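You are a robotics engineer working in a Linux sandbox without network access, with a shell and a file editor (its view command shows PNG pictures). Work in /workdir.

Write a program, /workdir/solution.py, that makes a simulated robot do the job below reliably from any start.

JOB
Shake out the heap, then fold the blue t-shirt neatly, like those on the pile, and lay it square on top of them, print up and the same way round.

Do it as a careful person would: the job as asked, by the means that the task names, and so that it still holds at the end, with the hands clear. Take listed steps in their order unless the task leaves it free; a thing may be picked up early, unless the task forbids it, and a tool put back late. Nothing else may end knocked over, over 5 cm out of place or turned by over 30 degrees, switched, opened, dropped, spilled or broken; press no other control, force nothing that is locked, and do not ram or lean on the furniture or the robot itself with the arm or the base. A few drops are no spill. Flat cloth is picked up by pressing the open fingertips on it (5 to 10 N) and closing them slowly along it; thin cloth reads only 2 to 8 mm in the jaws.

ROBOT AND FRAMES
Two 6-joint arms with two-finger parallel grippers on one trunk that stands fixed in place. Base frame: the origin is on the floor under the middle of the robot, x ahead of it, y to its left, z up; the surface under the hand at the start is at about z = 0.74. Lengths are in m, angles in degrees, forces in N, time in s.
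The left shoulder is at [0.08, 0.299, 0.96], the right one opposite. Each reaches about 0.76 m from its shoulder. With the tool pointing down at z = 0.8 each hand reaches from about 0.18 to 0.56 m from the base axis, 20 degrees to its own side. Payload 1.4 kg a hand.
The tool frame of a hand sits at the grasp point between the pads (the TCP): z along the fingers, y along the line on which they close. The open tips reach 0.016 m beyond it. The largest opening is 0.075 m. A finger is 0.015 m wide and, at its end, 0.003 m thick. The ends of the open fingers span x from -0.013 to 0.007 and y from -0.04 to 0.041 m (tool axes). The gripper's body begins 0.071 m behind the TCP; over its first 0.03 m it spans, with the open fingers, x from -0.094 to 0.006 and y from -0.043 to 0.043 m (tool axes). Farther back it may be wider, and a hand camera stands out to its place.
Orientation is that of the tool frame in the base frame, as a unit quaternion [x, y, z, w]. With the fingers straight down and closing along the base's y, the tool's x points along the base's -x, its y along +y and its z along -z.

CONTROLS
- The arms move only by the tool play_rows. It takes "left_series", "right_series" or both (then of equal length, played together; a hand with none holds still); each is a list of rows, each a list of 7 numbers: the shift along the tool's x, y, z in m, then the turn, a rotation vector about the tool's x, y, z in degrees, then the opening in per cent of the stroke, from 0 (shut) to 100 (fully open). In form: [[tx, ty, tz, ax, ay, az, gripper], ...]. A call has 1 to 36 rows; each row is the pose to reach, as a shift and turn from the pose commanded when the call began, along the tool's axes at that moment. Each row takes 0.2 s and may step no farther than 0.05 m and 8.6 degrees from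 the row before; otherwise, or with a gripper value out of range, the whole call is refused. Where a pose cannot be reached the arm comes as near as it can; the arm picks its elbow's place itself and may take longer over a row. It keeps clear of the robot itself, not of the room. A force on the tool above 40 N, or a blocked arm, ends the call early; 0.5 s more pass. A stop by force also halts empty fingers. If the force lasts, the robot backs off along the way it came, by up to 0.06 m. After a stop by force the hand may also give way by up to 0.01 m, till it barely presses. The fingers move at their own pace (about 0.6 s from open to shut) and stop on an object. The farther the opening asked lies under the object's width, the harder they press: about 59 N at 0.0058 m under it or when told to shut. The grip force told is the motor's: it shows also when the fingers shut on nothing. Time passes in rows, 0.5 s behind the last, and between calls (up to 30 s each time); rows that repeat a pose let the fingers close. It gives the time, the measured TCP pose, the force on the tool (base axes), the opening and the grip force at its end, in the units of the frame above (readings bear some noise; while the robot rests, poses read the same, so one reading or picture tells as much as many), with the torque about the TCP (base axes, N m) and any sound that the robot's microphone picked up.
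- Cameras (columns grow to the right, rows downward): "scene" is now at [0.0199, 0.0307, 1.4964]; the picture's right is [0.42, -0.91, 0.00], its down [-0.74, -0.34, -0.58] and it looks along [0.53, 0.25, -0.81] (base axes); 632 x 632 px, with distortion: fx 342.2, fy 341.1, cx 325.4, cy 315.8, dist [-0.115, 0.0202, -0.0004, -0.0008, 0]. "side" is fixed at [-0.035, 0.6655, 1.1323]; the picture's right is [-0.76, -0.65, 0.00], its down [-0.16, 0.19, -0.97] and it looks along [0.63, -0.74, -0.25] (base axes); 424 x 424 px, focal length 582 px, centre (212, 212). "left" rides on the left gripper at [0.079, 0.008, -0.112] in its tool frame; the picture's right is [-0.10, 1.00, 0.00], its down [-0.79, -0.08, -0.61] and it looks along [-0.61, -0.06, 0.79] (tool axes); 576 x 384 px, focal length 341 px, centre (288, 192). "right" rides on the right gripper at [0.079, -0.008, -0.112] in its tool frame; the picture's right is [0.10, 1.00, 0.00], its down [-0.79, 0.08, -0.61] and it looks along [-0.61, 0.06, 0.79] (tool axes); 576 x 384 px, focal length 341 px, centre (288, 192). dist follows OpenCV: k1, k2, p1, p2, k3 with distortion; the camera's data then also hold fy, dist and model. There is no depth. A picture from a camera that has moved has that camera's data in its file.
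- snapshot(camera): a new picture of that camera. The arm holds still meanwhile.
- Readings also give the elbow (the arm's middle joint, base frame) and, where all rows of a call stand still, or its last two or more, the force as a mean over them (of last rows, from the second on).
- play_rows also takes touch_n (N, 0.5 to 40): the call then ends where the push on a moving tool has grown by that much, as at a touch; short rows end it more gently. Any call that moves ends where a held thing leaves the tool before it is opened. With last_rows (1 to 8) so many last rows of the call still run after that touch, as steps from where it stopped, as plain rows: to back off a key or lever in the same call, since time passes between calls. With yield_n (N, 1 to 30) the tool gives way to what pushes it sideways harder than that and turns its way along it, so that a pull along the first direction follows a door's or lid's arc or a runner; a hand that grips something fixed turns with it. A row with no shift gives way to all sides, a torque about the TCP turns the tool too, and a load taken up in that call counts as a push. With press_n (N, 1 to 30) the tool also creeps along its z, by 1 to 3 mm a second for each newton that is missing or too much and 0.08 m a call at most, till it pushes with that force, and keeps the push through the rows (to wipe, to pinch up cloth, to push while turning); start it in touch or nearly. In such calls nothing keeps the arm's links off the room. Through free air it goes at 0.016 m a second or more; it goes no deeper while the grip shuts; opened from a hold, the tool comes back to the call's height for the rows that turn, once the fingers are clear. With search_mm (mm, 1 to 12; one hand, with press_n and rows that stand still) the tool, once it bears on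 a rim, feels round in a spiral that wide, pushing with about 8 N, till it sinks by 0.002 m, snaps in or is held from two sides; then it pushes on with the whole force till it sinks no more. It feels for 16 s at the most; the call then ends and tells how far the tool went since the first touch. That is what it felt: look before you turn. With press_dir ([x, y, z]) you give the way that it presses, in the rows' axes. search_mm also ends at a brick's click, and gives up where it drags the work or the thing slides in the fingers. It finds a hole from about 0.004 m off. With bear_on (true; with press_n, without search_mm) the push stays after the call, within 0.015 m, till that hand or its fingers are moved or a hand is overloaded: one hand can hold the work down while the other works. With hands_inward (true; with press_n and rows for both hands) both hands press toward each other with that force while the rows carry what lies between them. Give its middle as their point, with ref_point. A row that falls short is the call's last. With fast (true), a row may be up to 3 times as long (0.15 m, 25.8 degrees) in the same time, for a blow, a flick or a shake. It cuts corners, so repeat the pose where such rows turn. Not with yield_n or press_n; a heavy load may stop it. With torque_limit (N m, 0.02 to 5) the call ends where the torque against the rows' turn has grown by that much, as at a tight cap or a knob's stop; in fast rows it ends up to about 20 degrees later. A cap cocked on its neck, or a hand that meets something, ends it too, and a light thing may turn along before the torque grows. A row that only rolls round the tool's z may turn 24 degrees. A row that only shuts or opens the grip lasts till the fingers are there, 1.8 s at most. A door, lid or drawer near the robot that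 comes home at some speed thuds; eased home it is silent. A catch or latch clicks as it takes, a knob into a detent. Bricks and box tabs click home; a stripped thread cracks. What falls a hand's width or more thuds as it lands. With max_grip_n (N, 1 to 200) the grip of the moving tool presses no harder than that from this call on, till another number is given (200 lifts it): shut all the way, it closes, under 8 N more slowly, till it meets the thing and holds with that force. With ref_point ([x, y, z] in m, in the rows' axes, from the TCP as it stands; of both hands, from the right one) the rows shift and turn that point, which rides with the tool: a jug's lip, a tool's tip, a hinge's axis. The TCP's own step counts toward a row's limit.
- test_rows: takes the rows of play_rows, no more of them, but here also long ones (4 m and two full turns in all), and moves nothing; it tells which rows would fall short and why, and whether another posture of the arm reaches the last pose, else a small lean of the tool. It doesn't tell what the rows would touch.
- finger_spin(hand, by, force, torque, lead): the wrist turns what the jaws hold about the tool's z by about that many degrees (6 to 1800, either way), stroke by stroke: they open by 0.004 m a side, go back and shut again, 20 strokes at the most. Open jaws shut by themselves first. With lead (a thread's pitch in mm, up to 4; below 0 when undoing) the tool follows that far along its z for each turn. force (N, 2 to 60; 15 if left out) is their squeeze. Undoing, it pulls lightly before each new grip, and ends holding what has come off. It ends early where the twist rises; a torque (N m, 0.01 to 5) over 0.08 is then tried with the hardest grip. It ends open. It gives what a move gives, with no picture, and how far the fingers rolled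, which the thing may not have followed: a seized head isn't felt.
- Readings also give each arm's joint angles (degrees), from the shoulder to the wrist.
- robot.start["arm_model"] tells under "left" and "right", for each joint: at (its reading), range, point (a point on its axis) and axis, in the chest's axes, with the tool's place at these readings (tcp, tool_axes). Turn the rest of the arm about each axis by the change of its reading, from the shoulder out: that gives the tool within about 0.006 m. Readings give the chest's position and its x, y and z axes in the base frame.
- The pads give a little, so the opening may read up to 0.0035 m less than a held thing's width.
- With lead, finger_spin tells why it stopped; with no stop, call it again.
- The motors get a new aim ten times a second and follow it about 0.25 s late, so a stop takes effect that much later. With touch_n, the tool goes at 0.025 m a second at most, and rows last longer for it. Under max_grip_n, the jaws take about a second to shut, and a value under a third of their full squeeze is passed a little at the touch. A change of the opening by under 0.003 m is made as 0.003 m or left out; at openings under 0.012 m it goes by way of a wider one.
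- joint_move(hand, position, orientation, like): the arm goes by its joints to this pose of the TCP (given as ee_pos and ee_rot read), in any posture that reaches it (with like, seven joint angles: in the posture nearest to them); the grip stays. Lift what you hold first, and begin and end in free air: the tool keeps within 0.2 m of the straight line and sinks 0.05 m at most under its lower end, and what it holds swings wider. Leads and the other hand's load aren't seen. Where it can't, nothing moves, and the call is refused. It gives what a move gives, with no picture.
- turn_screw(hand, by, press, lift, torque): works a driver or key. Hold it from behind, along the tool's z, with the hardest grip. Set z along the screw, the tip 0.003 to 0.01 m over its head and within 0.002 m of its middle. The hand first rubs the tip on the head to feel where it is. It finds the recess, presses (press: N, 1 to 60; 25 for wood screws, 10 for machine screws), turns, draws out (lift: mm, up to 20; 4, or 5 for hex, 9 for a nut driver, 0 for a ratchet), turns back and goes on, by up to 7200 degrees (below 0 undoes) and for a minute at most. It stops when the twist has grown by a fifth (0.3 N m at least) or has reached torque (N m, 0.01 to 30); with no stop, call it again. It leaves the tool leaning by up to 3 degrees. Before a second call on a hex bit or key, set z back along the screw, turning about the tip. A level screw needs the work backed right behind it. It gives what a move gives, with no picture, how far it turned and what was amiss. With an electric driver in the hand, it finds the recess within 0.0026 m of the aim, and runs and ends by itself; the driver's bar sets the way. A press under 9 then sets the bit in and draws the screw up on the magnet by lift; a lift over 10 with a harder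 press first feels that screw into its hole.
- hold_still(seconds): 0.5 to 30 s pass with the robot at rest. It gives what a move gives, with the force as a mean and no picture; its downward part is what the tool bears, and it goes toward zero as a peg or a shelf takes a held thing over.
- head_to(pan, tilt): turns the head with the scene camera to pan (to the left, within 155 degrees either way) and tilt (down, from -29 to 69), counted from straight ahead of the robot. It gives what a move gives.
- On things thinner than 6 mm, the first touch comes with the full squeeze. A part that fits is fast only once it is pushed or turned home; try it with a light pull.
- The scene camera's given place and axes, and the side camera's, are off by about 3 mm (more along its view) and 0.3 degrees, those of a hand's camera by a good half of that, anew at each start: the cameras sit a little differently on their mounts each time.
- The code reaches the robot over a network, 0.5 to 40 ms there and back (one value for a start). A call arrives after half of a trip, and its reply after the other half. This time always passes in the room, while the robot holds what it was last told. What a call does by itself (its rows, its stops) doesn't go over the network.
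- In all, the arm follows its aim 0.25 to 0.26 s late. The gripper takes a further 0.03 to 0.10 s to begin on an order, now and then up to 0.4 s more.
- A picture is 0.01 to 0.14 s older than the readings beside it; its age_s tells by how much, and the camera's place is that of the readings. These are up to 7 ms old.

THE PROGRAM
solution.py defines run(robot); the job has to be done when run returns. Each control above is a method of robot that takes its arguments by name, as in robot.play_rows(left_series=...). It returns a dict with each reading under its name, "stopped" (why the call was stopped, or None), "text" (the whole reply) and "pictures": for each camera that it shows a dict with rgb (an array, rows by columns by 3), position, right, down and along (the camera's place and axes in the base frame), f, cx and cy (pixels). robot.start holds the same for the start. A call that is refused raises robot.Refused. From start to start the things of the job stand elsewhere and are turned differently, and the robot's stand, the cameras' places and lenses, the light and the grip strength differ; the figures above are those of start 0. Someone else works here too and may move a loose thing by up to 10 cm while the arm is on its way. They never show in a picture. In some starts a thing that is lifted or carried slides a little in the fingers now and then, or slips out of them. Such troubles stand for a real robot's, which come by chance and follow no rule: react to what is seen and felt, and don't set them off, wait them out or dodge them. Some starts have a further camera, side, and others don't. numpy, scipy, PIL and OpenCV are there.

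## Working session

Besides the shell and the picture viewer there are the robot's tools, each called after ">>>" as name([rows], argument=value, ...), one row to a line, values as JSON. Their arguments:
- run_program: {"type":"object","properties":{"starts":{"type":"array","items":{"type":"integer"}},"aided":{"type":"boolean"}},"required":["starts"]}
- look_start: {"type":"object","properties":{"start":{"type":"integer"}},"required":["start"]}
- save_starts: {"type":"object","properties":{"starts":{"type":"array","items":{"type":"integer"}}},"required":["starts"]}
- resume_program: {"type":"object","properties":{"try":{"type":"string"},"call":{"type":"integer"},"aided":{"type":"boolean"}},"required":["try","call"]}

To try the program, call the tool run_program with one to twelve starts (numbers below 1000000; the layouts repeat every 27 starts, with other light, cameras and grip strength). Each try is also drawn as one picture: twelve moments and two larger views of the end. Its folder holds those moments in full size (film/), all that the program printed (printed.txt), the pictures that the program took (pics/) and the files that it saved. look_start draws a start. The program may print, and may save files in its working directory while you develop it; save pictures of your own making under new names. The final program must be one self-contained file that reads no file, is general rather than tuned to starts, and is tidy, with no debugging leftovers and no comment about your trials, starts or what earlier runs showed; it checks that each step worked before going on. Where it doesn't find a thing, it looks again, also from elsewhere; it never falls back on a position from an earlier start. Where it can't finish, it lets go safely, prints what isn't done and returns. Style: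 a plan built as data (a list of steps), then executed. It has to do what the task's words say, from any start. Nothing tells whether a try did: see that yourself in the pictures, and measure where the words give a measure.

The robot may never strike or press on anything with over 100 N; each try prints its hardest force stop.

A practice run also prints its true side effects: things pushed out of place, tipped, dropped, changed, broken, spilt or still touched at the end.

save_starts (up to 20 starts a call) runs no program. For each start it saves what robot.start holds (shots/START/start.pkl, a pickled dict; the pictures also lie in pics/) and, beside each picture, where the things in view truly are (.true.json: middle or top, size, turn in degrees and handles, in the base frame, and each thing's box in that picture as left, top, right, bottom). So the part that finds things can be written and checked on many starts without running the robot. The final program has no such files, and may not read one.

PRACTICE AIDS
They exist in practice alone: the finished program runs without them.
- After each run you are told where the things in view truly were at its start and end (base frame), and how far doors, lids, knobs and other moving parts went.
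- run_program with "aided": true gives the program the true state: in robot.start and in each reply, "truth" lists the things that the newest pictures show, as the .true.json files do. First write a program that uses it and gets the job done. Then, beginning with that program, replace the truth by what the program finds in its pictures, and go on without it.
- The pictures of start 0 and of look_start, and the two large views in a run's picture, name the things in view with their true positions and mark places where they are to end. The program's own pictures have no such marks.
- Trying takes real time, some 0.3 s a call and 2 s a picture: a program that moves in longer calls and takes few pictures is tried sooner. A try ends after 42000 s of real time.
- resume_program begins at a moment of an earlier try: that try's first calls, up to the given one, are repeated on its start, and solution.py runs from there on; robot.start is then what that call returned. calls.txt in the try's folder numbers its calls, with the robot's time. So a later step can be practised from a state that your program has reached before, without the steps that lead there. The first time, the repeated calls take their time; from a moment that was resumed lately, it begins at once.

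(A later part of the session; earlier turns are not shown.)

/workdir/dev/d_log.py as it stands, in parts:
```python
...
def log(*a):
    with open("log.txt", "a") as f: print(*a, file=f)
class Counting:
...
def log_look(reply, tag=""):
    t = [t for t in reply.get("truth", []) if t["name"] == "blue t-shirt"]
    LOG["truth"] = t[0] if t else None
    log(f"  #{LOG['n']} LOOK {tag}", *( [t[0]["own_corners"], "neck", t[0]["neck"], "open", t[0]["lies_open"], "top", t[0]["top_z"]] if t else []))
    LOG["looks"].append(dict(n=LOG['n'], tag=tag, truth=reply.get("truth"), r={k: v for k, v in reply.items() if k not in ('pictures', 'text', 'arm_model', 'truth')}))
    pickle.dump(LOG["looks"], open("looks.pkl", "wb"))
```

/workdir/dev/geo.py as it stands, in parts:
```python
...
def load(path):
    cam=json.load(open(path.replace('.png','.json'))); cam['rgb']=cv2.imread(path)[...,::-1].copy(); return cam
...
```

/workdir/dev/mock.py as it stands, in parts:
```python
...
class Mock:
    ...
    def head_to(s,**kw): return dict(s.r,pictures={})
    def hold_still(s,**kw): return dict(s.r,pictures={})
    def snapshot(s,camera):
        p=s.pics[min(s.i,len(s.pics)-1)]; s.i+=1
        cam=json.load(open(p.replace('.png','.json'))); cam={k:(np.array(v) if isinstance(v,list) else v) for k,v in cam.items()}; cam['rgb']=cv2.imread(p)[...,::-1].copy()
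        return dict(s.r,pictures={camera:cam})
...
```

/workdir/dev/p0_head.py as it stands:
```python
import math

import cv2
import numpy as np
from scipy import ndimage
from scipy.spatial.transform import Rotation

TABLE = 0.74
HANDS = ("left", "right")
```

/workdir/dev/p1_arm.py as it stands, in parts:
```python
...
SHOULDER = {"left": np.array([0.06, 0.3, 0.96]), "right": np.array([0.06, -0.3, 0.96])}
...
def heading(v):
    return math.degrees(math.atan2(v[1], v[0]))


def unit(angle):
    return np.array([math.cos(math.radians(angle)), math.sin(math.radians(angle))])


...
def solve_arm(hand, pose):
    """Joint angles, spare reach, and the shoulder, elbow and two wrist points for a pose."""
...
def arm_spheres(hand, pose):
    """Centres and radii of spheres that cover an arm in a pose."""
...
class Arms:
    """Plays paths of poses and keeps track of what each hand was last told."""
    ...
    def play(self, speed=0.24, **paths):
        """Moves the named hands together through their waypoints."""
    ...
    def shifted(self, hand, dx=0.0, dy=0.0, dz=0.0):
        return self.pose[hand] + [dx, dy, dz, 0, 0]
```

View /workdir/start0/pics/000_scene.png

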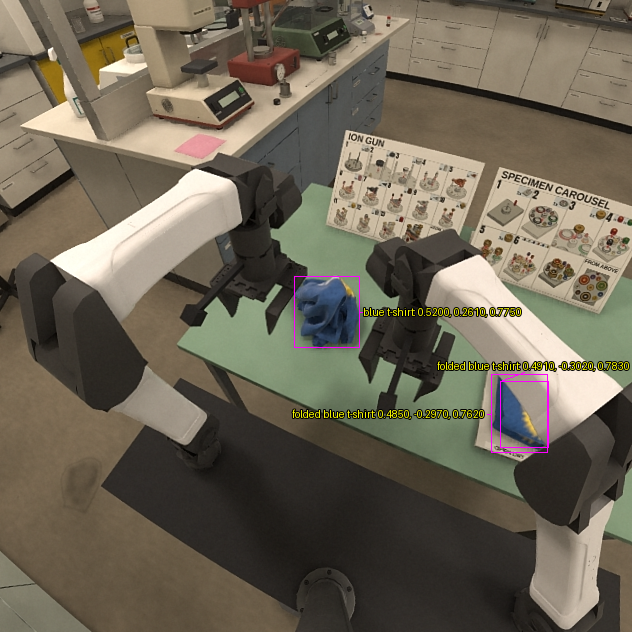

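```bash
cd /workdir; cat > tmp/an.py <<'E'
import pickle,numpy as np,collections,sys,re
from scipy.optimize import minimize, differential_evolution
src=open('dev/p0_head.py').read()+open('dev/p1_arm.py').read(); exec(src)
np.set_printoptions(precision=3,suppress=True,linewidth=200)
P=pickle.load(open('runs/006_start0/plate.pkl','rb'))
print(collections.Counter(re.sub(r'[\d.]+','#',t)[:200] for p,t in P).most_common(10))
X=np.array([p for p,t in P]); bad=np.array(["robot's body" in t for p,t in P]); ok=np.array(['every row' in t for p,t in P])
C=np.array([arm_spheres('left',p)[0] for p in X])
cam=C[:,15]
for p,c in sorted(zip(X[bad],cam[bad]),key=lambda a:-a[1][0])[:25]: print(p,c)
print('ok, small x')
for p,c in sorted(zip(X[ok],cam[ok]),key=lambda a:a[1][0])[:40]: print(p,c)
import matplotlib
E
python3 tmp/an.py 2>&1 | tail -75
```

```text
[('every row is in reach', 539), ('left hand would fall short: row #, # (row #: joint # at its end (# is at the shoulder); short by # m and # degrees; another posture of the arm reaches the last pose)', 32), ('left hand would fall short: row # (row #: joint # at its end (# is at the shoulder); short by # m and # degrees; another posture of the arm reaches the last pose)', 27), ("left hand would fall short: row # (row #: the arm would meet the robot's body; short by # m and # degrees; no clear posture reaches the last pose from here; it does with the tool turned by [-#, #, #] ", 22), ("left hand would fall short: row # (row #: the arm would meet the robot's body; short by # m and # degrees; no clear posture reaches the last pose from here)", 22), ("left hand would fall short: row # (row #: the arm would meet the robot's body; short by # m and # degrees; no clear posture reaches the last pose from here; it does with the tool turned by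 [-#, #, -#]", 18), ("left hand would fall short: row # (row #: the arm would meet the robot's body; short by # m and # degrees; no clear posture reaches the last pose from here; it does with the tool turned by [#, #, #] d", 9), ('left hand would fall short: row #, # (row #: joint # at its end (# is at the shoulder); short by # m and # degrees; no clear posture reaches the last pose from here)', 8), ("left hand would fall short: row # (row #: the arm would meet the robot's body; short by # m and # degrees; no clear posture reaches the last pose from here; it does with the tool turned by [-#, -#, -#", 7), ("left hand would fall short: row # (row #: the arm would meet the robot's body; short by # m and # degrees; no clear posture reaches the last pose from here; it does with the tool turned by [#, #, -#] ", 6)]
[   0.205   -0.054    0.76  -101.747   28.619] [0.23  0.066 0.82 ]
[  0.213   0.16    0.745 -98.615  17.476] [0.23  0.268 0.828]
[  0.203   0.247   0.8   -99.589  13.57 ] [0.22  0.349 0.89 ]
[  0.205   0.361   0.76  -98.974   1.141] [0.218 0.442 0.87 ]
[  0.207   0.001   0.745 -90.164  15.114] [0.207 0.106 0.833]
[ 0.184  0.463  0.8   93.516 28.927] [0.192 0.34  0.86 ]
[ 0.304  0.176  0.745 15.842 27.173] [0.187 0.143 0.809]
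[ 0.298  0.277  0.76  24.736 33.426] [0.183 0.224 0.81 ]
[ 0.261  0.155  0.8   48.945 29.485] [0.18  0.061 0.859]
[   0.169    0.344    0.92  -102.069  -15.878] [0.179 0.389 1.049]
[ 0.265  0.17   0.745 47.942 36.752] [0.178 0.073 0.787]
[  0.179   0.348   0.86  -88.364  -7.282] [0.177 0.412 0.981]
[  0.286   0.249   0.745 -30.473  34.727] [0.175 0.314 0.792]
[ 0.233  0.529  0.745 63.441 38.595] [0.174 0.412 0.783]
[  0.189   0.1     0.745 -69.722 -14.769] [0.173 0.145 0.873]
[ 0.289  0.117  0.76  19.084 29.837] [0.172 0.076 0.818]
[  0.263   0.03    0.76  -12.217   8.137] [0.171 0.05  0.86 ]
[ 0.196  0.267  0.745 68.632 -4.862] [0.171 0.202 0.863]
[  0.202  -0.122   0.745 -75.575  34.256] [0.17  0.003 0.793]
[ 0.301 -0.084  0.745 -0.483 37.791] [ 0.17  -0.083  0.785]
[ 0.276  0.155  0.76  14.476 18.597] [0.169 0.127 0.841]
[ 0.186  0.503  0.745 78.277  7.681] [0.167 0.411 0.845]
[  0.167   0.114   0.745 -89.597  15.285] [0.166 0.219 0.832]
[ 0.279  0.402  0.8   29.881 35.669] [0.166 0.337 0.845]
[ 0.254 -0.003  0.745 -0.063  5.14 ] [ 0.166 -0.003  0.849]
ok, small x
[ 0.167  0.518  0.86  -7.593 29.835] [0.044 0.535 0.918]
[ 0.16   0.461  0.98   9.513 13.07 ] [0.059 0.444 1.071]
[ 0.181  0.035  0.92  13.586 30.682] [0.06  0.006 0.976]
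[ 0.181  0.078  0.86  21.239 33.076] [0.062 0.032 0.911]
[  0.163   0.319   0.98  -28.633  19.522] [0.065 0.372 1.059]
[  0.164   0.265   0.98  -36.381  25.618] [0.067 0.336 1.047]
[ 0.185  0.093  0.92  -7.805 20.006] [0.073 0.108 0.998]
[ 0.18   0.46   0.98  10.2   15.408] [0.076 0.441 1.067]
[ 0.177  0.036  0.92  -9.199 10.287] [0.081 0.052 1.016]
[ 0.206  0.406  0.92   7.621 30.395] [0.082 0.39  0.977]
[ 0.173  0.429  0.98  37.144 19.728] [0.084 0.362 1.059]
[  0.192  -0.068   0.86  -36.728  37.496] [0.087 0.01  0.901]
[ 0.217  0.195  0.92   3.305 35.997] [0.088 0.187 0.964]
[  0.199   0.542   0.92  -15.198  20.316] [0.09  0.572 0.998]
[ 0.191  0.458  0.86  12.457 13.574] [0.09  0.435 0.95 ]
[  0.189   0.328   0.92  -18.807  13.495] [0.091 0.361 1.01 ]
[0.175 0.414 0.8   8.987 0.97 ] [0.095 0.401 0.911]
[  0.184   0.315   0.86  -29.497  13.152] [0.095 0.365 0.951]
[ 0.221  0.122  0.92  19.25  39.169] [0.096 0.078 0.957]
[ 0.195  0.474  0.8   23.325 15.571] [0.097 0.432 0.887]
[ 0.208  0.203  0.98  24.048 26.635] [0.098 0.153 1.045]
[0.189 0.034 0.86  5.379 5.913] [0.099 0.026 0.963]
[  0.223  -0.026   0.98  -18.091  32.282] [0.103 0.013 1.032]
[ 0.219  0.062  0.92  11.934 24.718] [0.103 0.037 0.989]
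[  0.224   0.468   0.92  -15.831  29.674] [0.105 0.502 0.978]
[ 0.214  0.45   0.8   19.287 21.974] [0.105 0.412 0.874]
[  0.169   0.011   0.98  -54.947  19.162] [0.105 0.102 1.06 ]
[  0.191   0.029   0.86  -24.136   8.005] [0.106 0.067 0.96 ]
[ 0.215  0.028  0.86  17.32  21.509] [ 0.106 -0.006  0.935]
[  0.176   0.538   0.76  -45.617   8.901] [0.109 0.606 0.858]
[0.19  0.002 0.92  5.124 0.707] [ 0.11  -0.005  1.031]
[  0.218   0.525   0.98  -25.755  23.823] [0.112 0.576 1.051]
[ 0.161  0.484  0.92  59.559  7.684] [0.114 0.403 1.02 ]
[ 0.245  0.453  0.8    4.433 33.363] [0.118 0.443 0.85 ]
[ 0.192  0.486  0.92  52.657 26.173] [0.119 0.391 0.986]
[ 0.24   0.283  0.98   8.326 27.131] [0.12  0.266 1.044]
[ 0.225  0.033  0.92  12.278 15.46 ] [0.121 0.011 1.007]
[ 0.163  0.483  0.8   58.764 -1.757] [0.123 0.418 0.914]
[  0.202   0.241   0.98  -44.736  16.898] [0.125 0.317 1.064]
[ 0.184  0.543  0.8   52.117  6.794] [0.127 0.471 0.902]
Traceback (most recent call last):
  File "/workdir/tmp/an.py", line 13, in <module>
    import matplotlib
ModuleNotFoundError: No module named 'matplotlib'
```

```bash
cd /workdir; cat > tmp/an.py <<'E'
import pickle,numpy as np,collections,sys,re
from scipy.optimize import minimize, differential_evolution
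src=open('dev/p0_head.py').read()+open('dev/p1_arm.py').read(); exec(src)
np.set_printoptions(precision=3,suppress=True,linewidth=200)
P=pickle.load(open('runs/006_start0/plate.pkl','rb'))
P=[(p,t) for p,t in P if "robot's body" in t or 'every row' in t]
X=np.array([p for p,t in P]); bad=np.array(["robot's body" in t for p,t in P])
C=np.array([arm_spheres('left',p)[0] for p in X])
R=arm_spheres('left',X[0])[1]
def gap(q):
    xb,z0,z1,yb=q[:4]; r=R.copy(); r[15]=q[4]; r[11:15]=q[5:9]; r[9:11]=q[9]
    d=np.stack([np.maximum(C[...,0]-xb,0),np.maximum(np.abs(C[...,1])-yb,0),np.maximum(np.maximum(C[...,2]-z1,z0-C[...,2]),0)],-1)
    g=np.linalg.norm(d,axis=-1)-r
    return g[:,8:].min(1)
def loss(q):
    g=gap(q)/0.003; s=np.where(bad,1,-1); return np.minimum(np.logaddexp(0,g*s),4).sum()
o=differential_evolution(loss,[(0.1,0.2),(0.6,0.85),(0.76,0.93),(0.3,0.5),(0.01,0.07)]+[(0.005,0.08)]*5,seed=0,maxiter=150,popsize=12)
print(o.x,o.fun); g=gap(o.x); print((g[bad]>0).sum(),(g[~bad]<0).sum()); 
for p,gg in zip(X[bad][g[bad]>0],g[bad][g[bad]>0]): print(p,gg,solve_arm('left',p)[0])
J=[(solve_arm('left',p)[0],t) for p,t in pickle.load(open('runs/006_start0/plate.pkl','rb')) if 'joint' in t]
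print(collections.Counter(re.findall(r'joint \d',t)[0] for j,t in J))
for j,t in J[:25]: print(j,t[:110])
E
python3 tmp/an.py 2>&1 | tail -75
```

```text
[0.157 0.768 0.839 0.414 0.028 0.033 0.059 0.059 0.068 0.069] 51.77866824938822
12 4
[ 0.193  0.381  0.86  22.779 23.249] 0.008124654495936592 [ 32.971 -37.325 157.579  36.825  85.995   9.38 ]
[ 0.212  0.316  0.8   14.521 14.033] 0.005803894944516927 [  6.183 -14.796 161.363  19.542  92.015  -8.092]
[ 0.304  0.176  0.745 15.842 27.173] 0.0022683476523414244 [-32.671  19.932 146.999  -5.712 110.005 -45.172]
[   0.169    0.344    0.92  -102.069  -15.878] 0.04830242462442025 [-24.695 -39.186 148.145  74.599 105.484  76.89 ]
[ 0.245  0.339  0.92  -4.495 36.979] 0.08632835821723335 [ 20.089 -44.664 150.104  40.16   75.508  20.077]
[ 0.216  0.371  0.92   7.75  31.61 ] 0.06680510146742917 [ 30.886 -44.217 148.005  46.705  78.116  19.996]
[ 0.174  0.433  0.98  56.842 39.059] 0.1096693964217077 [ 44.599 -50.581 138.891  53.275  97.679  -9.565]
[ 0.172  0.421  0.92  50.47  32.561] 0.049177893384238044 [ 45.392 -48.906 149.768  46.679  92.731  -4.284]
[ 0.166  0.247  0.92  28.843 31.311] 0.04790594988386855 [-50.463 -43.32  145.625  71.256 120.707 -77.536]
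[ 0.261  0.155  0.8   48.945 29.485] 0.001924706946926761 [-45.917  11.547 137.202  33.995 119.368 -95.582]
[  0.185   0.177   0.86  -27.156  17.832] 0.0016480093634267667 [-45.476 -23.847 150.693  36.172  95.524 -17.495]
[  0.164   0.216   0.92  -29.712  28.009] 0.04773224639003924 [-42.571 -52.322 148.837  56.076  95.999 -11.395]
Counter({'joint 4': 73})
[-37.001  44.259 106.573  43.079  81.784 -29.984] left hand would fall short: row 1 (row 1: joint 4 at its end (1 is at the shoulder); short by 0.032 m and 4.0 
[-66.341  35.596  88.654  67.451  89.673  -1.579] left hand would fall short: row 1, 2 (row 1: joint 4 at its end (1 is at the shoulder); short by 0.065 m and 1
[-42.232  47.862 101.385  49.593  85.222 -13.718] left hand would fall short: row 1, 2 (row 1: joint 4 at its end (1 is at the shoulder); short by 0.063 m and 1
[-41.232  44.03   76.92   74.985  80.926 -28.915] left hand would fall short: row 1, 2 (row 1: joint 4 at its end (1 is at the shoulder); short by 0.086 m and 8
[41.999 49.971 91.681 47.722 90.784  4.741] left hand would fall short: row 1 (row 1: joint 4 at its end (1 is at the shoulder); short by 0.012 m and 2.0 
[-56.433  65.752  43.33   67.673  98.453 -68.904] left hand would fall short: row 1, 2 (row 1: joint 4 at its end (1 is at the shoulder); short by 0.072 m and 2
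[-65.023  55.026  81.923  61.236  84.472 -16.344] left hand would fall short: row 1, 2 (row 1: joint 4 at its end (1 is at the shoulder); short by 0.134 m and 2
[ -63.728   40.258   83.367   52.162   70.878 -102.676] left hand would fall short: row 1, 2 (row 1: joint 4 at its end (1 is at the shoulder); short by 0.142 m and 1
[-58.342  69.695  49.287  60.934  89.917  44.272] left hand would fall short: row 1, 2 (row 1: joint 4 at its end (1 is at the shoulder); short by 0.067 m and 1
[-74.121  49.695  75.168  57.477 119.917 -94.683] left hand would fall short: row 1, 2 (row 1: joint 4 at its end (1 is at the shoulder); short by 0.013 m and 1
[-57.53   51.734  60.47   74.108  79.252 -59.325] left hand would fall short: row 1, 2 (row 1: joint 4 at its end (1 is at the shoulder); short by 0.144 m and 7
[-66.09   50.49   72.646  47.149  89.93    0.408] left hand would fall short: row 1, 2 (row 1: joint 4 at its end (1 is at the shoulder); short by 0.053 m and 8
[-48.027  46.804  69.03   74.409  86.606 -18.14 ] left hand would fall short: row 1, 2 (row 1: joint 4 at its end (1 is at the shoulder); short by 0.07 m and 7.
[-48.291  33.076  95.117  68.381  85.607 -14.434] left hand would fall short: row 1, 2 (row 1: joint 4 at its end (1 is at the shoulder); short by 0.065 m and 1
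[-64.467  68.306  48.523  62.907  90.212 -38.674] left hand would fall short: row 1, 2 (row 1: joint 4 at its end (1 is at the shoulder); short by 0.13 m and 8.
[-64.697  54.139  71.767  62.833  75.557 -58.356] left hand would fall short: row 1, 2 (row 1: joint 4 at its end (1 is at the shoulder); short by 0.174 m and 1
[-65.835  41.43   89.811  48.241  91.638 -72.453] left hand would fall short: row 1 (row 1: joint 4 at its end (1 is at the shoulder); short by 0.054 m and 1.0 
[-55.595  48.678  77.112  54.95   90.102   7.864] left hand would fall short: row 1 (row 1: joint 4 at its end (1 is at the shoulder); short by 0.028 m and 5.0 
[ 45.38   49.523  78.694  62.33   85.407 -23.272] left hand would fall short: row 1 (row 1: joint 4 at its end (1 is at the shoulder); short by 0.01 m and 3.0 d
[-48.803  56.852  71.393  52.129  89.512 -52.53 ] left hand would fall short: row 1 (row 1: joint 4 at its end (1 is at the shoulder); short by 0.035 m and 1.0 
[-60.02   16.054  88.154  79.19   82.107 -66.615] left hand would fall short: row 1 (row 1: joint 4 at its end (1 is at the shoulder); short by 0.031 m and 2.0 
[-69.249  53.541  81.244  55.962  94.147  20.858] left hand would fall short: row 1, 2 (row 1: joint 4 at its end (1 is at the shoulder); short by 0.073 m and 1
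[ 47.192  19.432 101.522  73.719 102.301  39.134] left hand would fall short: row 1, 2 (row 1: joint 4 at its end (1 is at the shoulder); short by 0.062 m and 8
[-53.866  48.423  98.758  37.882  71.785 -74.177] left hand would fall short: row 1, 2 (row 1: joint 4 at its end (1 is at the shoulder); short by 0.106 m and 1
[-53.135  54.502  66.883  59.922  86.356 -70.262] left hand would fall short: row 1, 2 (row 1: joint 4 at its end (1 is at the shoulder); short by 0.079 m and 4
```

```bash
cd /workdir; cat > solution.py <<'E'
import time
def run(robot):
    t=time.time()
    for k in range(6):
        robot.hold_still(seconds=1)
        robot.snapshot(camera="scene")
    print("wall", round(t%10000,1), round(time.time()%10000,1))
E
head -5 runs/006_start3/calls.txt; head -60 runs/005_start3/calls.txt | cut -c1-150 | tail -12
```

```text
1 1.6 s play_rows
2 4.1 s play_rows
3 7.7 s play_rows
4 9.2 s play_rows
5 12.4 s play_rows
42 60.6 s snapshot
43 61.4 s play_rows
44 61.4 s snapshot
45 62.2 s play_rows
46 62.2 s snapshot
47 63.8 s play_rows
48 63.8 s snapshot
49 63.8 s snapshot
50 68.1 s play_rows
51 69.6 s play_rows
52 71.5 s play_rows
53 71.6 s snapshot
```

>>> resume_program(try="006_start3", call=1)

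```text
start 3: the program ran to its end; ended at 11 s after 12 calls; force stops 0; side effects: none; picture: runs/007_start3/film.png
truly, at the start (base frame, m): blue t-shirt middle [0.498, 0.26, 0.777], its own corners (two of the hem, then the upper outer ends) [[0.43, 0.248, 0.742], [0.475, 0.278, 0.742], [0.609, 0.27, 0.741], [0.484, 0.197, 0.745]], the middle of its top edge [0.532, 0.253, 0.797], 16% lying open; folded blue t-shirt middle [0.489, -0.269, 0.783], turned -79.0 degrees; folded blue t-shirt middle [0.482, -0.264, 0.762], turned -81.0 degrees; shirt board middle [0.478, -0.269, 0.746], turned -80.0 degrees
truly, at the end (base frame, m): blue t-shirt middle [0.498, 0.26, 0.777], its own corners (two of the hem, then the upper outer ends) [[0.43, 0.248, 0.742], [0.475, 0.278, 0.742], [0.609, 0.27, 0.741], [0.484, 0.197, 0.745]], the middle of its top edge [0.532, 0.253, 0.797], 16% lying open; folded blue t-shirt middle [0.489, -0.269, 0.783], turned -79.0 degrees; folded blue t-shirt middle [0.482, -0.264, 0.762], turned -81.0 degrees; shirt board middle [0.478, -0.269, 0.746], turned -80.0 degrees
wall 3823.9 3835.3
```

>>> resume_program(try="006_start14", call=1)

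```text
start 14: the program ran to its end; ended at 11 s after 12 calls; force stops 0; side effects: none; picture: runs/008_start14/film.png
truly, at the start (base frame, m): blue t-shirt middle [0.47, 0.311, 0.775], its own corners (two of the hem, then the upper outer ends) [[0.475, 0.392, 0.742], [0.493, 0.316, 0.741], [0.372, 0.294, 0.741], [0.543, 0.372, 0.743]], the middle of its top edge [0.417, 0.22, 0.741], 17% lying open; folded blue t-shirt middle [0.394, -0.287, 0.783], turned -90.0 degrees; folded blue t-shirt middle [0.388, -0.282, 0.762], turned -92.0 degrees; shirt board middle [0.383, -0.286, 0.746], turned -91.0 degrees
truly, at the end (base frame, m): blue t-shirt middle [0.47, 0.311, 0.775], its own corners (two of the hem, then the upper outer ends) [[0.475, 0.392, 0.742], [0.493, 0.316, 0.741], [0.372, 0.294, 0.741], [0.543, 0.372, 0.743]], the middle of its top edge [0.417, 0.22, 0.741], 17% lying open; folded blue t-shirt middle [0.394, -0.287, 0.783], turned -90.0 degrees; folded blue t-shirt middle [0.388, -0.282, 0.762], turned -92.0 degrees; shirt board middle [0.383, -0.286, 0.746], turned -91.0 degrees
wall 3862.2 3873.4
```

```bash
cd /workdir; python3 dev/tops.py 005 laid 6 0.0026; cat dev/vis0.py | head -60
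```

```text
def project(cam, P):
    P=np.asarray(P,float); d=P-np.asarray(cam['position'])
    z=d@np.asarray(cam['along']); x=d@np.asarray(cam['right'])/z; y=d@np.asarray(cam['down'])/z
    if cam.get('dist') is not None:
        k1,k2,p1,p2,k3=cam['dist']; r2=x*x+y*y; r2=np.minimum(r2,4)
        s=1+k1*r2+k2*r2**2+k3*r2**3
        x,y=x*s+2*p1*x*y+p2*(r2+2*x*x), y*s+p1*(r2+2*y*y)+2*p2*x*y
    return np.stack([cam['f']*x+cam['cx'],cam.get('fy',cam['f'])*y+cam['cy']],-1)
def blue_points(cam):
    xs=np.arange(0.2,0.8,0.002); ys=np.arange(-0.12,0.58,0.002)
    X,Y=np.meshgrid(xs,ys,indexing='ij')
    uv=project(cam,np.stack([X,Y,np.full_like(X,0.743)],-1)).astype(np.float32)
    im=cv2.remap(cam['rgb'],uv[...,0],uv[...,1],cv2.INTER_LINEAR).astype(float)
    m=((im[...,2]>im[...,1]*1.15)&(im[...,2]>im[...,0]*1.4)&(im[...,2]>25)).astype(np.uint8)
    m=cv2.morphologyEx(m,cv2.MORPH_OPEN,np.ones((3,3)))
    n,lab,st,_=cv2.connectedComponentsWithStats(m); k=1+np.argmax(st[1:,4])
    return np.stack([X[lab==k],Y[lab==k]],-1)
def truth(o):
    for t in o.get('truth',[]):
        if t['name']=='blue t-shirt': print('   TRUTH',t['own_corners'],'neck',t['neck'],t['lies_open']); return t
def look(b):
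    o=b.call('snapshot',camera='scene'); b.T=truth(o); return o['pictures']['scene']
def aim(h,p,extra=0):
    d=np.asarray(p[:2])-BASE[h]; r=np.linalg.norm(d); a=np.degrees(np.arctan2(d[1],d[0]))
    return tool(a,float(np.clip(np.degrees(np.arcsin(np.clip((r-0.44)/0.25,0,1))),0,38))+extra)
def pinch(b,h,xy,variant,opening=60):
    R=aim(h,xy)
    b.move(**{h:([xy[0],xy[1],0.80],R,opening)},step=0.048,turn=8.3)
    b.move(**{h:([xy[0],xy[1],0.762],R)})
    z=R.inv().apply([0,0,-1]).tolist()
    if variant==0:
        rows=[[0,0,0,0,0,0,opening]]*5+[[0,0,0,0,0,0,0]]
        b.call('play_rows',**{h+'_series':rows},press_n=7,press_dir=z,verbose=True)
    elif variant==1:
        d=np.array(z)*0.018
        rows=[[*(d*0.5),0,0,0,opening],[*d,0,0,0,opening],[*d,0,0,0,opening]]
        b.call('play_rows',**{h+'_series':rows})
        b.call('play_rows',**{h+'_series':[[0,0,0,0,0,0,0]]})
    else:
        d=np.array(z)*0.018
        rows=[[*(d*0.5),0,0,0,opening],[*d,0,0,0,opening]]+[[*(d*(1+0.04*k)),0,0,0,opening*(1-k/5)] for k in range(1,6)]
        b.call('play_rows',**{h+'_series':rows})
    b.grip[h]=0
```

View /workdir/tmp/a.jpg

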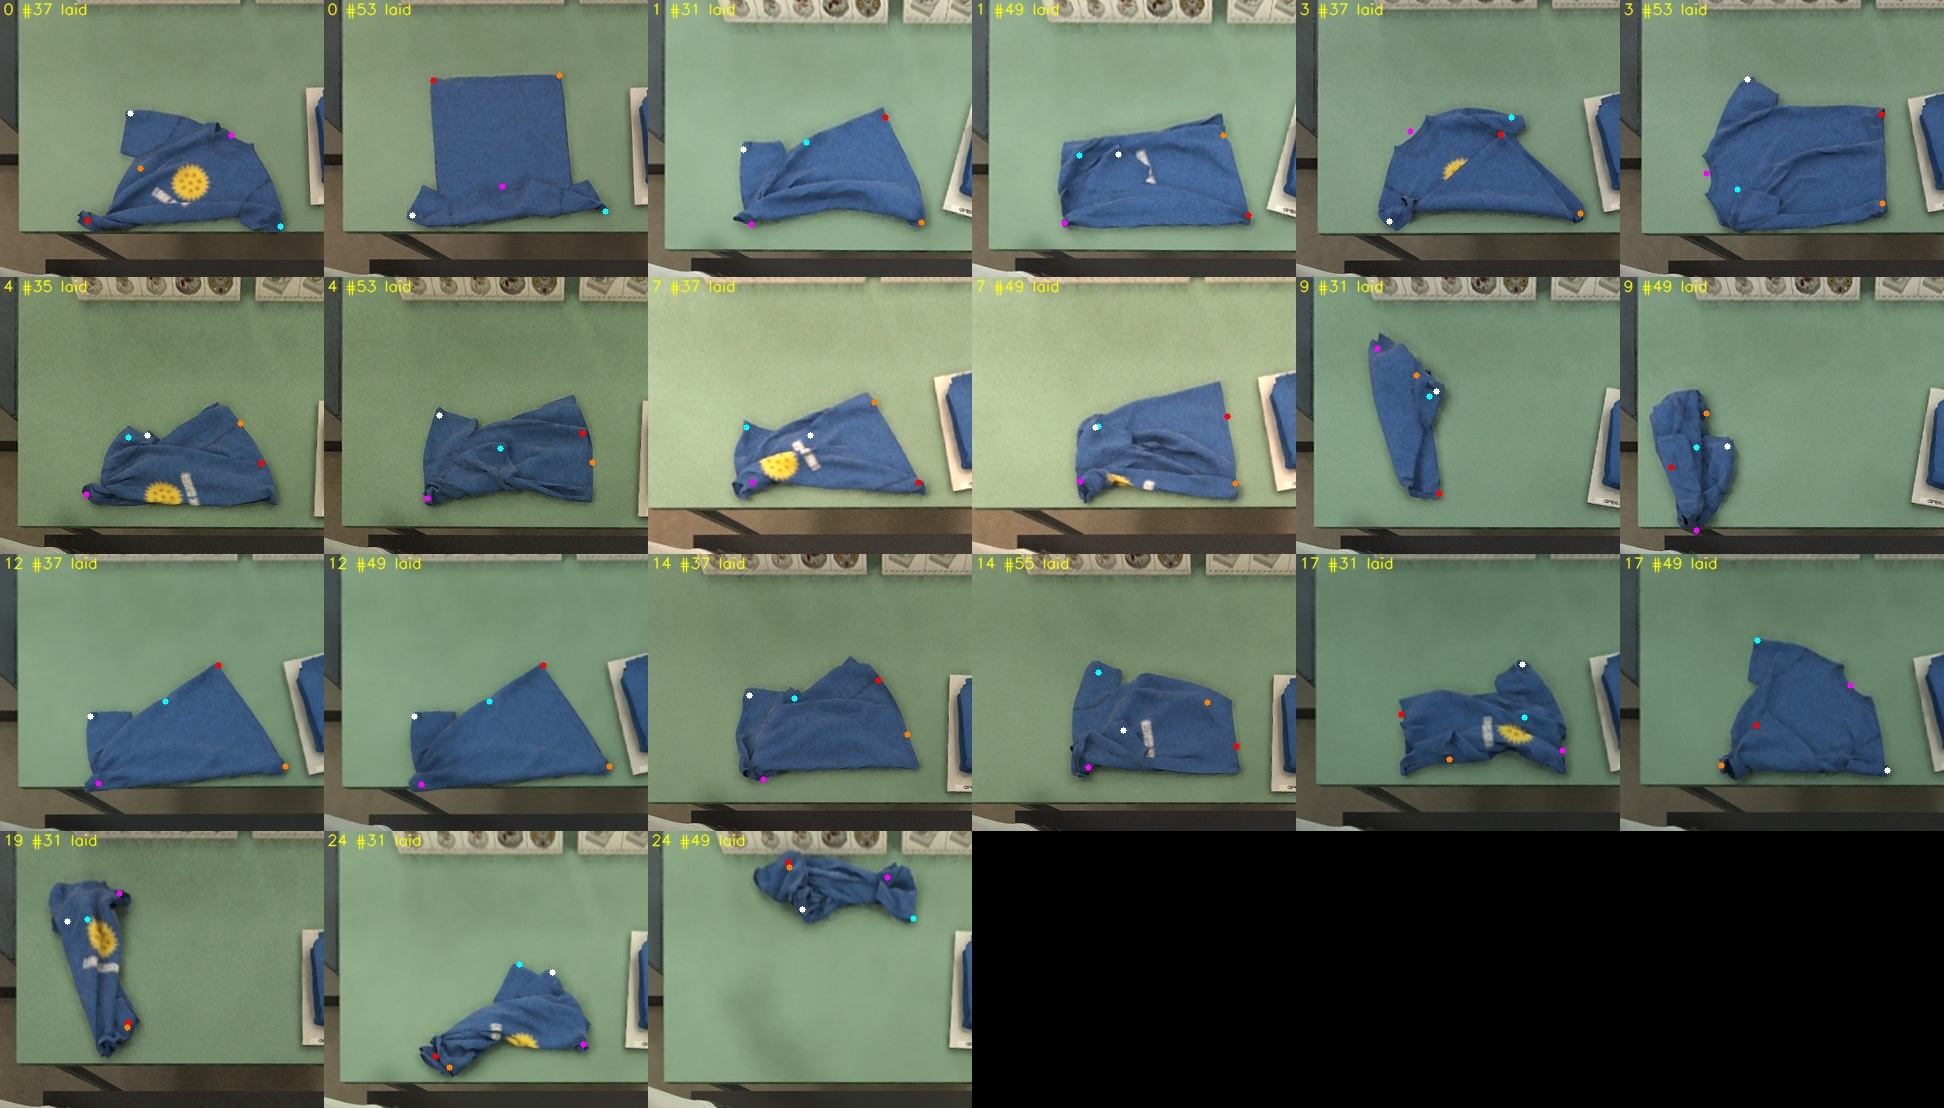

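```bash
cd /workdir; cat > tmp/an.py <<'E'
import pickle,numpy as np,glob
src=open('dev/p0_head.py').read()+open('dev/p1_arm.py').read(); exec(src)
np.set_printoptions(precision=1,suppress=True,linewidth=200)
for d in sorted(glob.glob('runs/005_*'))[:7]:
    M=pickle.load(open(d+'/moves.pkl','rb'))
    for i,m in enumerate(M[1:-2],1):
        for h,row in m['rows'][-1].items():
            if row[2]<0.75 and row[5]>0:
                out=[]
                u=unit(row[3]); n=np.array([-u[1],u[0]])
                for mm in (M[i-1],m,M[i+1]):
                    if h not in mm['rows'][-1]: continue
                    e=(np.array(mm['r'][h+'_ee_pos'])-mm['rows'][-1][h][:3])*1000
                    out.append(np.array([e[:2]@u,e[:2]@n,e[2]]))
                R=Rotation.from_quat(m['r'][h+'_ee_rot']).as_matrix(); tl=heading([-R[2,2],R[:2,2]@u])
                print(d[9:],h[0],'r%.2f'%np.linalg.norm(row[:2]-SHOULDER[h][:2]),'tilt %.0f/%.0f'%(row[4],tl),*out,'F',np.array(m['r'][h+'_wrist_force']),'w',M[i+1]['r'][h+'_gripper_width'],'dt',round(M[i+1]['r']['time']-m['r']['time'],1))
E
python3 tmp/an.py; ls runs/005_start0/film | head -20
```

```text
start0 l r0.38 tilt 10/10 [-6.8  2.1  0.5] [ 1.9 -0.2 13.2] [ 5.2  1.5 13. ] F [-0.2  0.3  5.2] w 0.0046 dt 5.5
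start0 l r0.48 tilt 10/11 [ 3.2 -0.5  2.2] [ 4.5 -0.1 14. ] [ 5.6 -0.  14.1] F [ 0.5 -0.7  3. ] w 0.0033 dt 0.9
start0 r r0.49 tilt 10/10 [18.8 -3.9  6. ] [ 2.8  0.1 17.4] [ 5.9  2.8 17.7] F [2.2 1.8 7.1] w 0.0022 dt 0.9
start0 l r0.50 tilt 10/11 [12.2  0.7  6.8] [ 5.5  0.1 14. ] [ 6.6  0.3 13.7] F [-2.3 -0.6  3.7] w 0.0024 dt 1.5
start0 r r0.29 tilt 10/9 [-7.8  0.2  0.5] [-2.5  1.1 13. ] [-3.8 11.8 13.1] F [-1.5 -0.3 11.8] w 0.0022 dt 1.5
start1 l r0.32 tilt 10/9 [-11.2  -1.5  -1.1] [-4.2 -1.8 18.6] [-2.   1.9 18.1] F [-2.8 -1.7 13.5] w 0.0048 dt 1.9
start1 l r0.39 tilt 10/10 [-7.6 -0.7  1.2] [-0.5 -1.8 14.2] [ 3.1  1.2 14.5] F [-0.1 -1.1  7. ] w 0.0026 dt 1.1
start1 r r0.55 tilt 14/16 [ 9.8 -2.4  8.5] [ 8.6  1.8 17.6] [ 8.8  2.9 16.6] F [-9.8 -6.   2.3] w 0.0032 dt 0.9
start1 l r0.25 tilt 10/8 [-1.1  0.8  6. ] [-7.5 -2.3 15.4] [-6.5 -9.7 15.1] F [-3.7  1.1 20.7] w 0.0035 dt 1.1
start1 r r0.60 tilt 26/27 [ 4.6 -3.6 14.7] [ 3.6  1.  14.8] [ 3.5  1.2 14.6] F [-1.9 -1.1  2.8] w 0.0022 dt 1.1
start10 l r0.31 tilt 10/10 [-19.4   1.5   0.3] [ 0.2  0.6 10. ] [5.  1.3 9.2] F [-2.3  1.4  6.7] w 0.0059 dt 1.4
start10 l r0.41 tilt 10/11 [-3.7 -0.4  1.3] [ 3.   0.5 14.6] [ 6.6  2.3 13.6] F [-0.1 -0.2  6.7] w 0.0 dt 1.7
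start12 l r0.36 tilt 10/10 [-7.7 -1.4 -1.2] [ 0.1 -0.  16.2] [ 5.6  1.3 15.9] F [-2.6  0.4  9.7] w 0.0048 dt 1.5
start12 l r0.39 tilt 10/10 [-3.8 -6.1 -1.7] [-1.3 -4.2 13.6] [ 2.8  1.5 13.8] F [-0.6 -0.9  6.4] w 0.0021 dt 0.9
start12 r r0.55 tilt 16/19 [15.3  6.9  7.5] [ 9.5  0.6 22.3] [ 9.2  2.1 21.7] F [-9.6 -7.2  2.8] w 0.0035 dt 1.5
start12 l r0.21 tilt 10/9 [-1.4 -1.2  2.9] [-3.  -0.2 30.7] [ 3.8  0.  30.2] F [-0.3  2.5  2.9] w 0.0 dt 0.9
start12 r r0.61 tilt 32/32 [ 5.2 -3.8  8. ] [ 0.2 -2.6 35.7] [ 1.7 -3.  28.7] F [0.1 0.8 3.1] w 0.0 dt 0.9
start14 l r0.33 tilt 10/9 [-9.1  0.4  2.6] [-3.4 -0.  13.9] [-0.1  0.3 14.3] F [-1.1  0.4 12. ] w 0.0056 dt 1.5
start14 l r0.41 tilt 10/10 [-4.9 -3.8  3.2] [-0.9 -1.4 14.1] [ 0.9  2.9 14.1] F [-0.5 -2.   6.9] w 0.0043 dt 1.4
start14 r r0.55 tilt 16/17 [22.8 -1.9 13.2] [ 2.6 -0.4 20.5] [ 4.4  1.1 21. ] F [-4.6 -5.3  4.3] w 0.0013 dt 0.9
start14 l r0.26 tilt 10/8 [1.3 0.  6.6] [-5.7 -0.1 13.7] [-2.1 -7.9 13.6] F [-3.   1.3 16.6] w 0.003 dt 1.0
start14 r r0.65 tilt 40/42 [ 6.1 -5.5 18.3] [ 5.2 -1.5 24.9] [ 6.1 -0.6 25.2] F [-2.4 -2.1  5.1] w 0.0017 dt 1.0
start17 l r0.37 tilt 10/9 [-7.3 -0.5  2.9] [-1.6 -2.1 14.8] [ 2.5 -0.4 14.5] F [-1.3  0.4  8.4] w 0.0038 dt 5.5
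start17 l r0.46 tilt 10/10 [ 2.8 -1.1  3.9] [ 0.5 -1.2 15.6] [ 4.7  0.8 15.2] F [ 0.3 -1.   5.9] w 0.0022 dt 1.1
start17 r r0.55 tilt 16/17 [15.3 -3.6  9.6] [ 4.9 -0.1 17.9] [ 7.7  0.3 17.4] F [2.5 2.2 4. ] w 0.0026 dt 1.0
start17 l r0.25 tilt 10/8 [3.  0.1 5.4] [-5.3 -0.1 10.9] [-0.7 -6.5 10.8] F [-3.   1.1 13.7] w 0.0035 dt 0.9
start17 r r0.61 tilt 30/31 [ 1.8 -2.3  5.7] [ 5.2 -1.3 19.7] [ 5.5 -0.9 19.2] F [-1.3 -2.   2.7] w 0.0022 dt 0.9
start19 l r0.36 tilt 10/9 [-7.8  0.6  2.1] [-0.7 -0.6 11.7] [ 5.6  0.2 11.7] F [-0.5  0.6  8.1] w 0.0043 dt 1.9
start19 l r0.48 tilt 10/10 [10.8 -2.6  8.3] [ 0.8 -1.6 14.4] [ 2.6 -1.4 13.9] F [ 0.4 -0.7  3.6] w 0.0024 dt 0.9
start19 r r0.52 tilt 10/10 [21.4 -1.6 16.1] [ 0.1 -0.4 21.8] [ 4.4 -0.3 21. ] F [1.1 0.  6.8] w 0.0 dt 5.5
00_0s.png
01_13s.png
02_24s.png
03_39s.png
04_46s.png
05_47s.png
06_50s.png
07_57s.png
08_66s.png
09_67s.png
10_74s.png
11_76s.png
```

```bash
cd /workdir; cat > dev/e5.py <<'E'

PARK={'left':np.array([0.17,0.55,0.98,60,5]),'right':np.array([0.17,-0.55,0.98,-60,5])}
def look(A,tag='',cam='scene'):
    o=A.robot.snapshot(camera=cam); A.reading={**A.reading,**o}; log_look(o,tag); return o['pictures'][cam]
def main(robot):
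    A=Arms(robot)
    A.play(speed=0.4,**{h:[(A.shifted(h,dz=max(0,0.98-A.pose[h][2])),None),(PARK[h],None)] for h in HANDS})
    for pan,tilt in ((15,52),(-5,55),(-28,52)):
        o=robot.head_to(pan=pan,tilt=tilt); log(o['time'],list(o['pictures']))
        look(A,f'pan{pan}')
def run(robot):
    try: main(Counting(robot))
    except Exception: log(traceback.format_exc())
E
cat dev/p0_head.py dev/d_log.py dev/p1_arm.py dev/e5.py > solution.py; python3 dev/mock.py 0 start0/pics/000_scene.png; tail -3 tmp/mock/log.txt
```

```text
  #5 LOOK pan-5
2.4 []
  #7 LOOK pan-28
```

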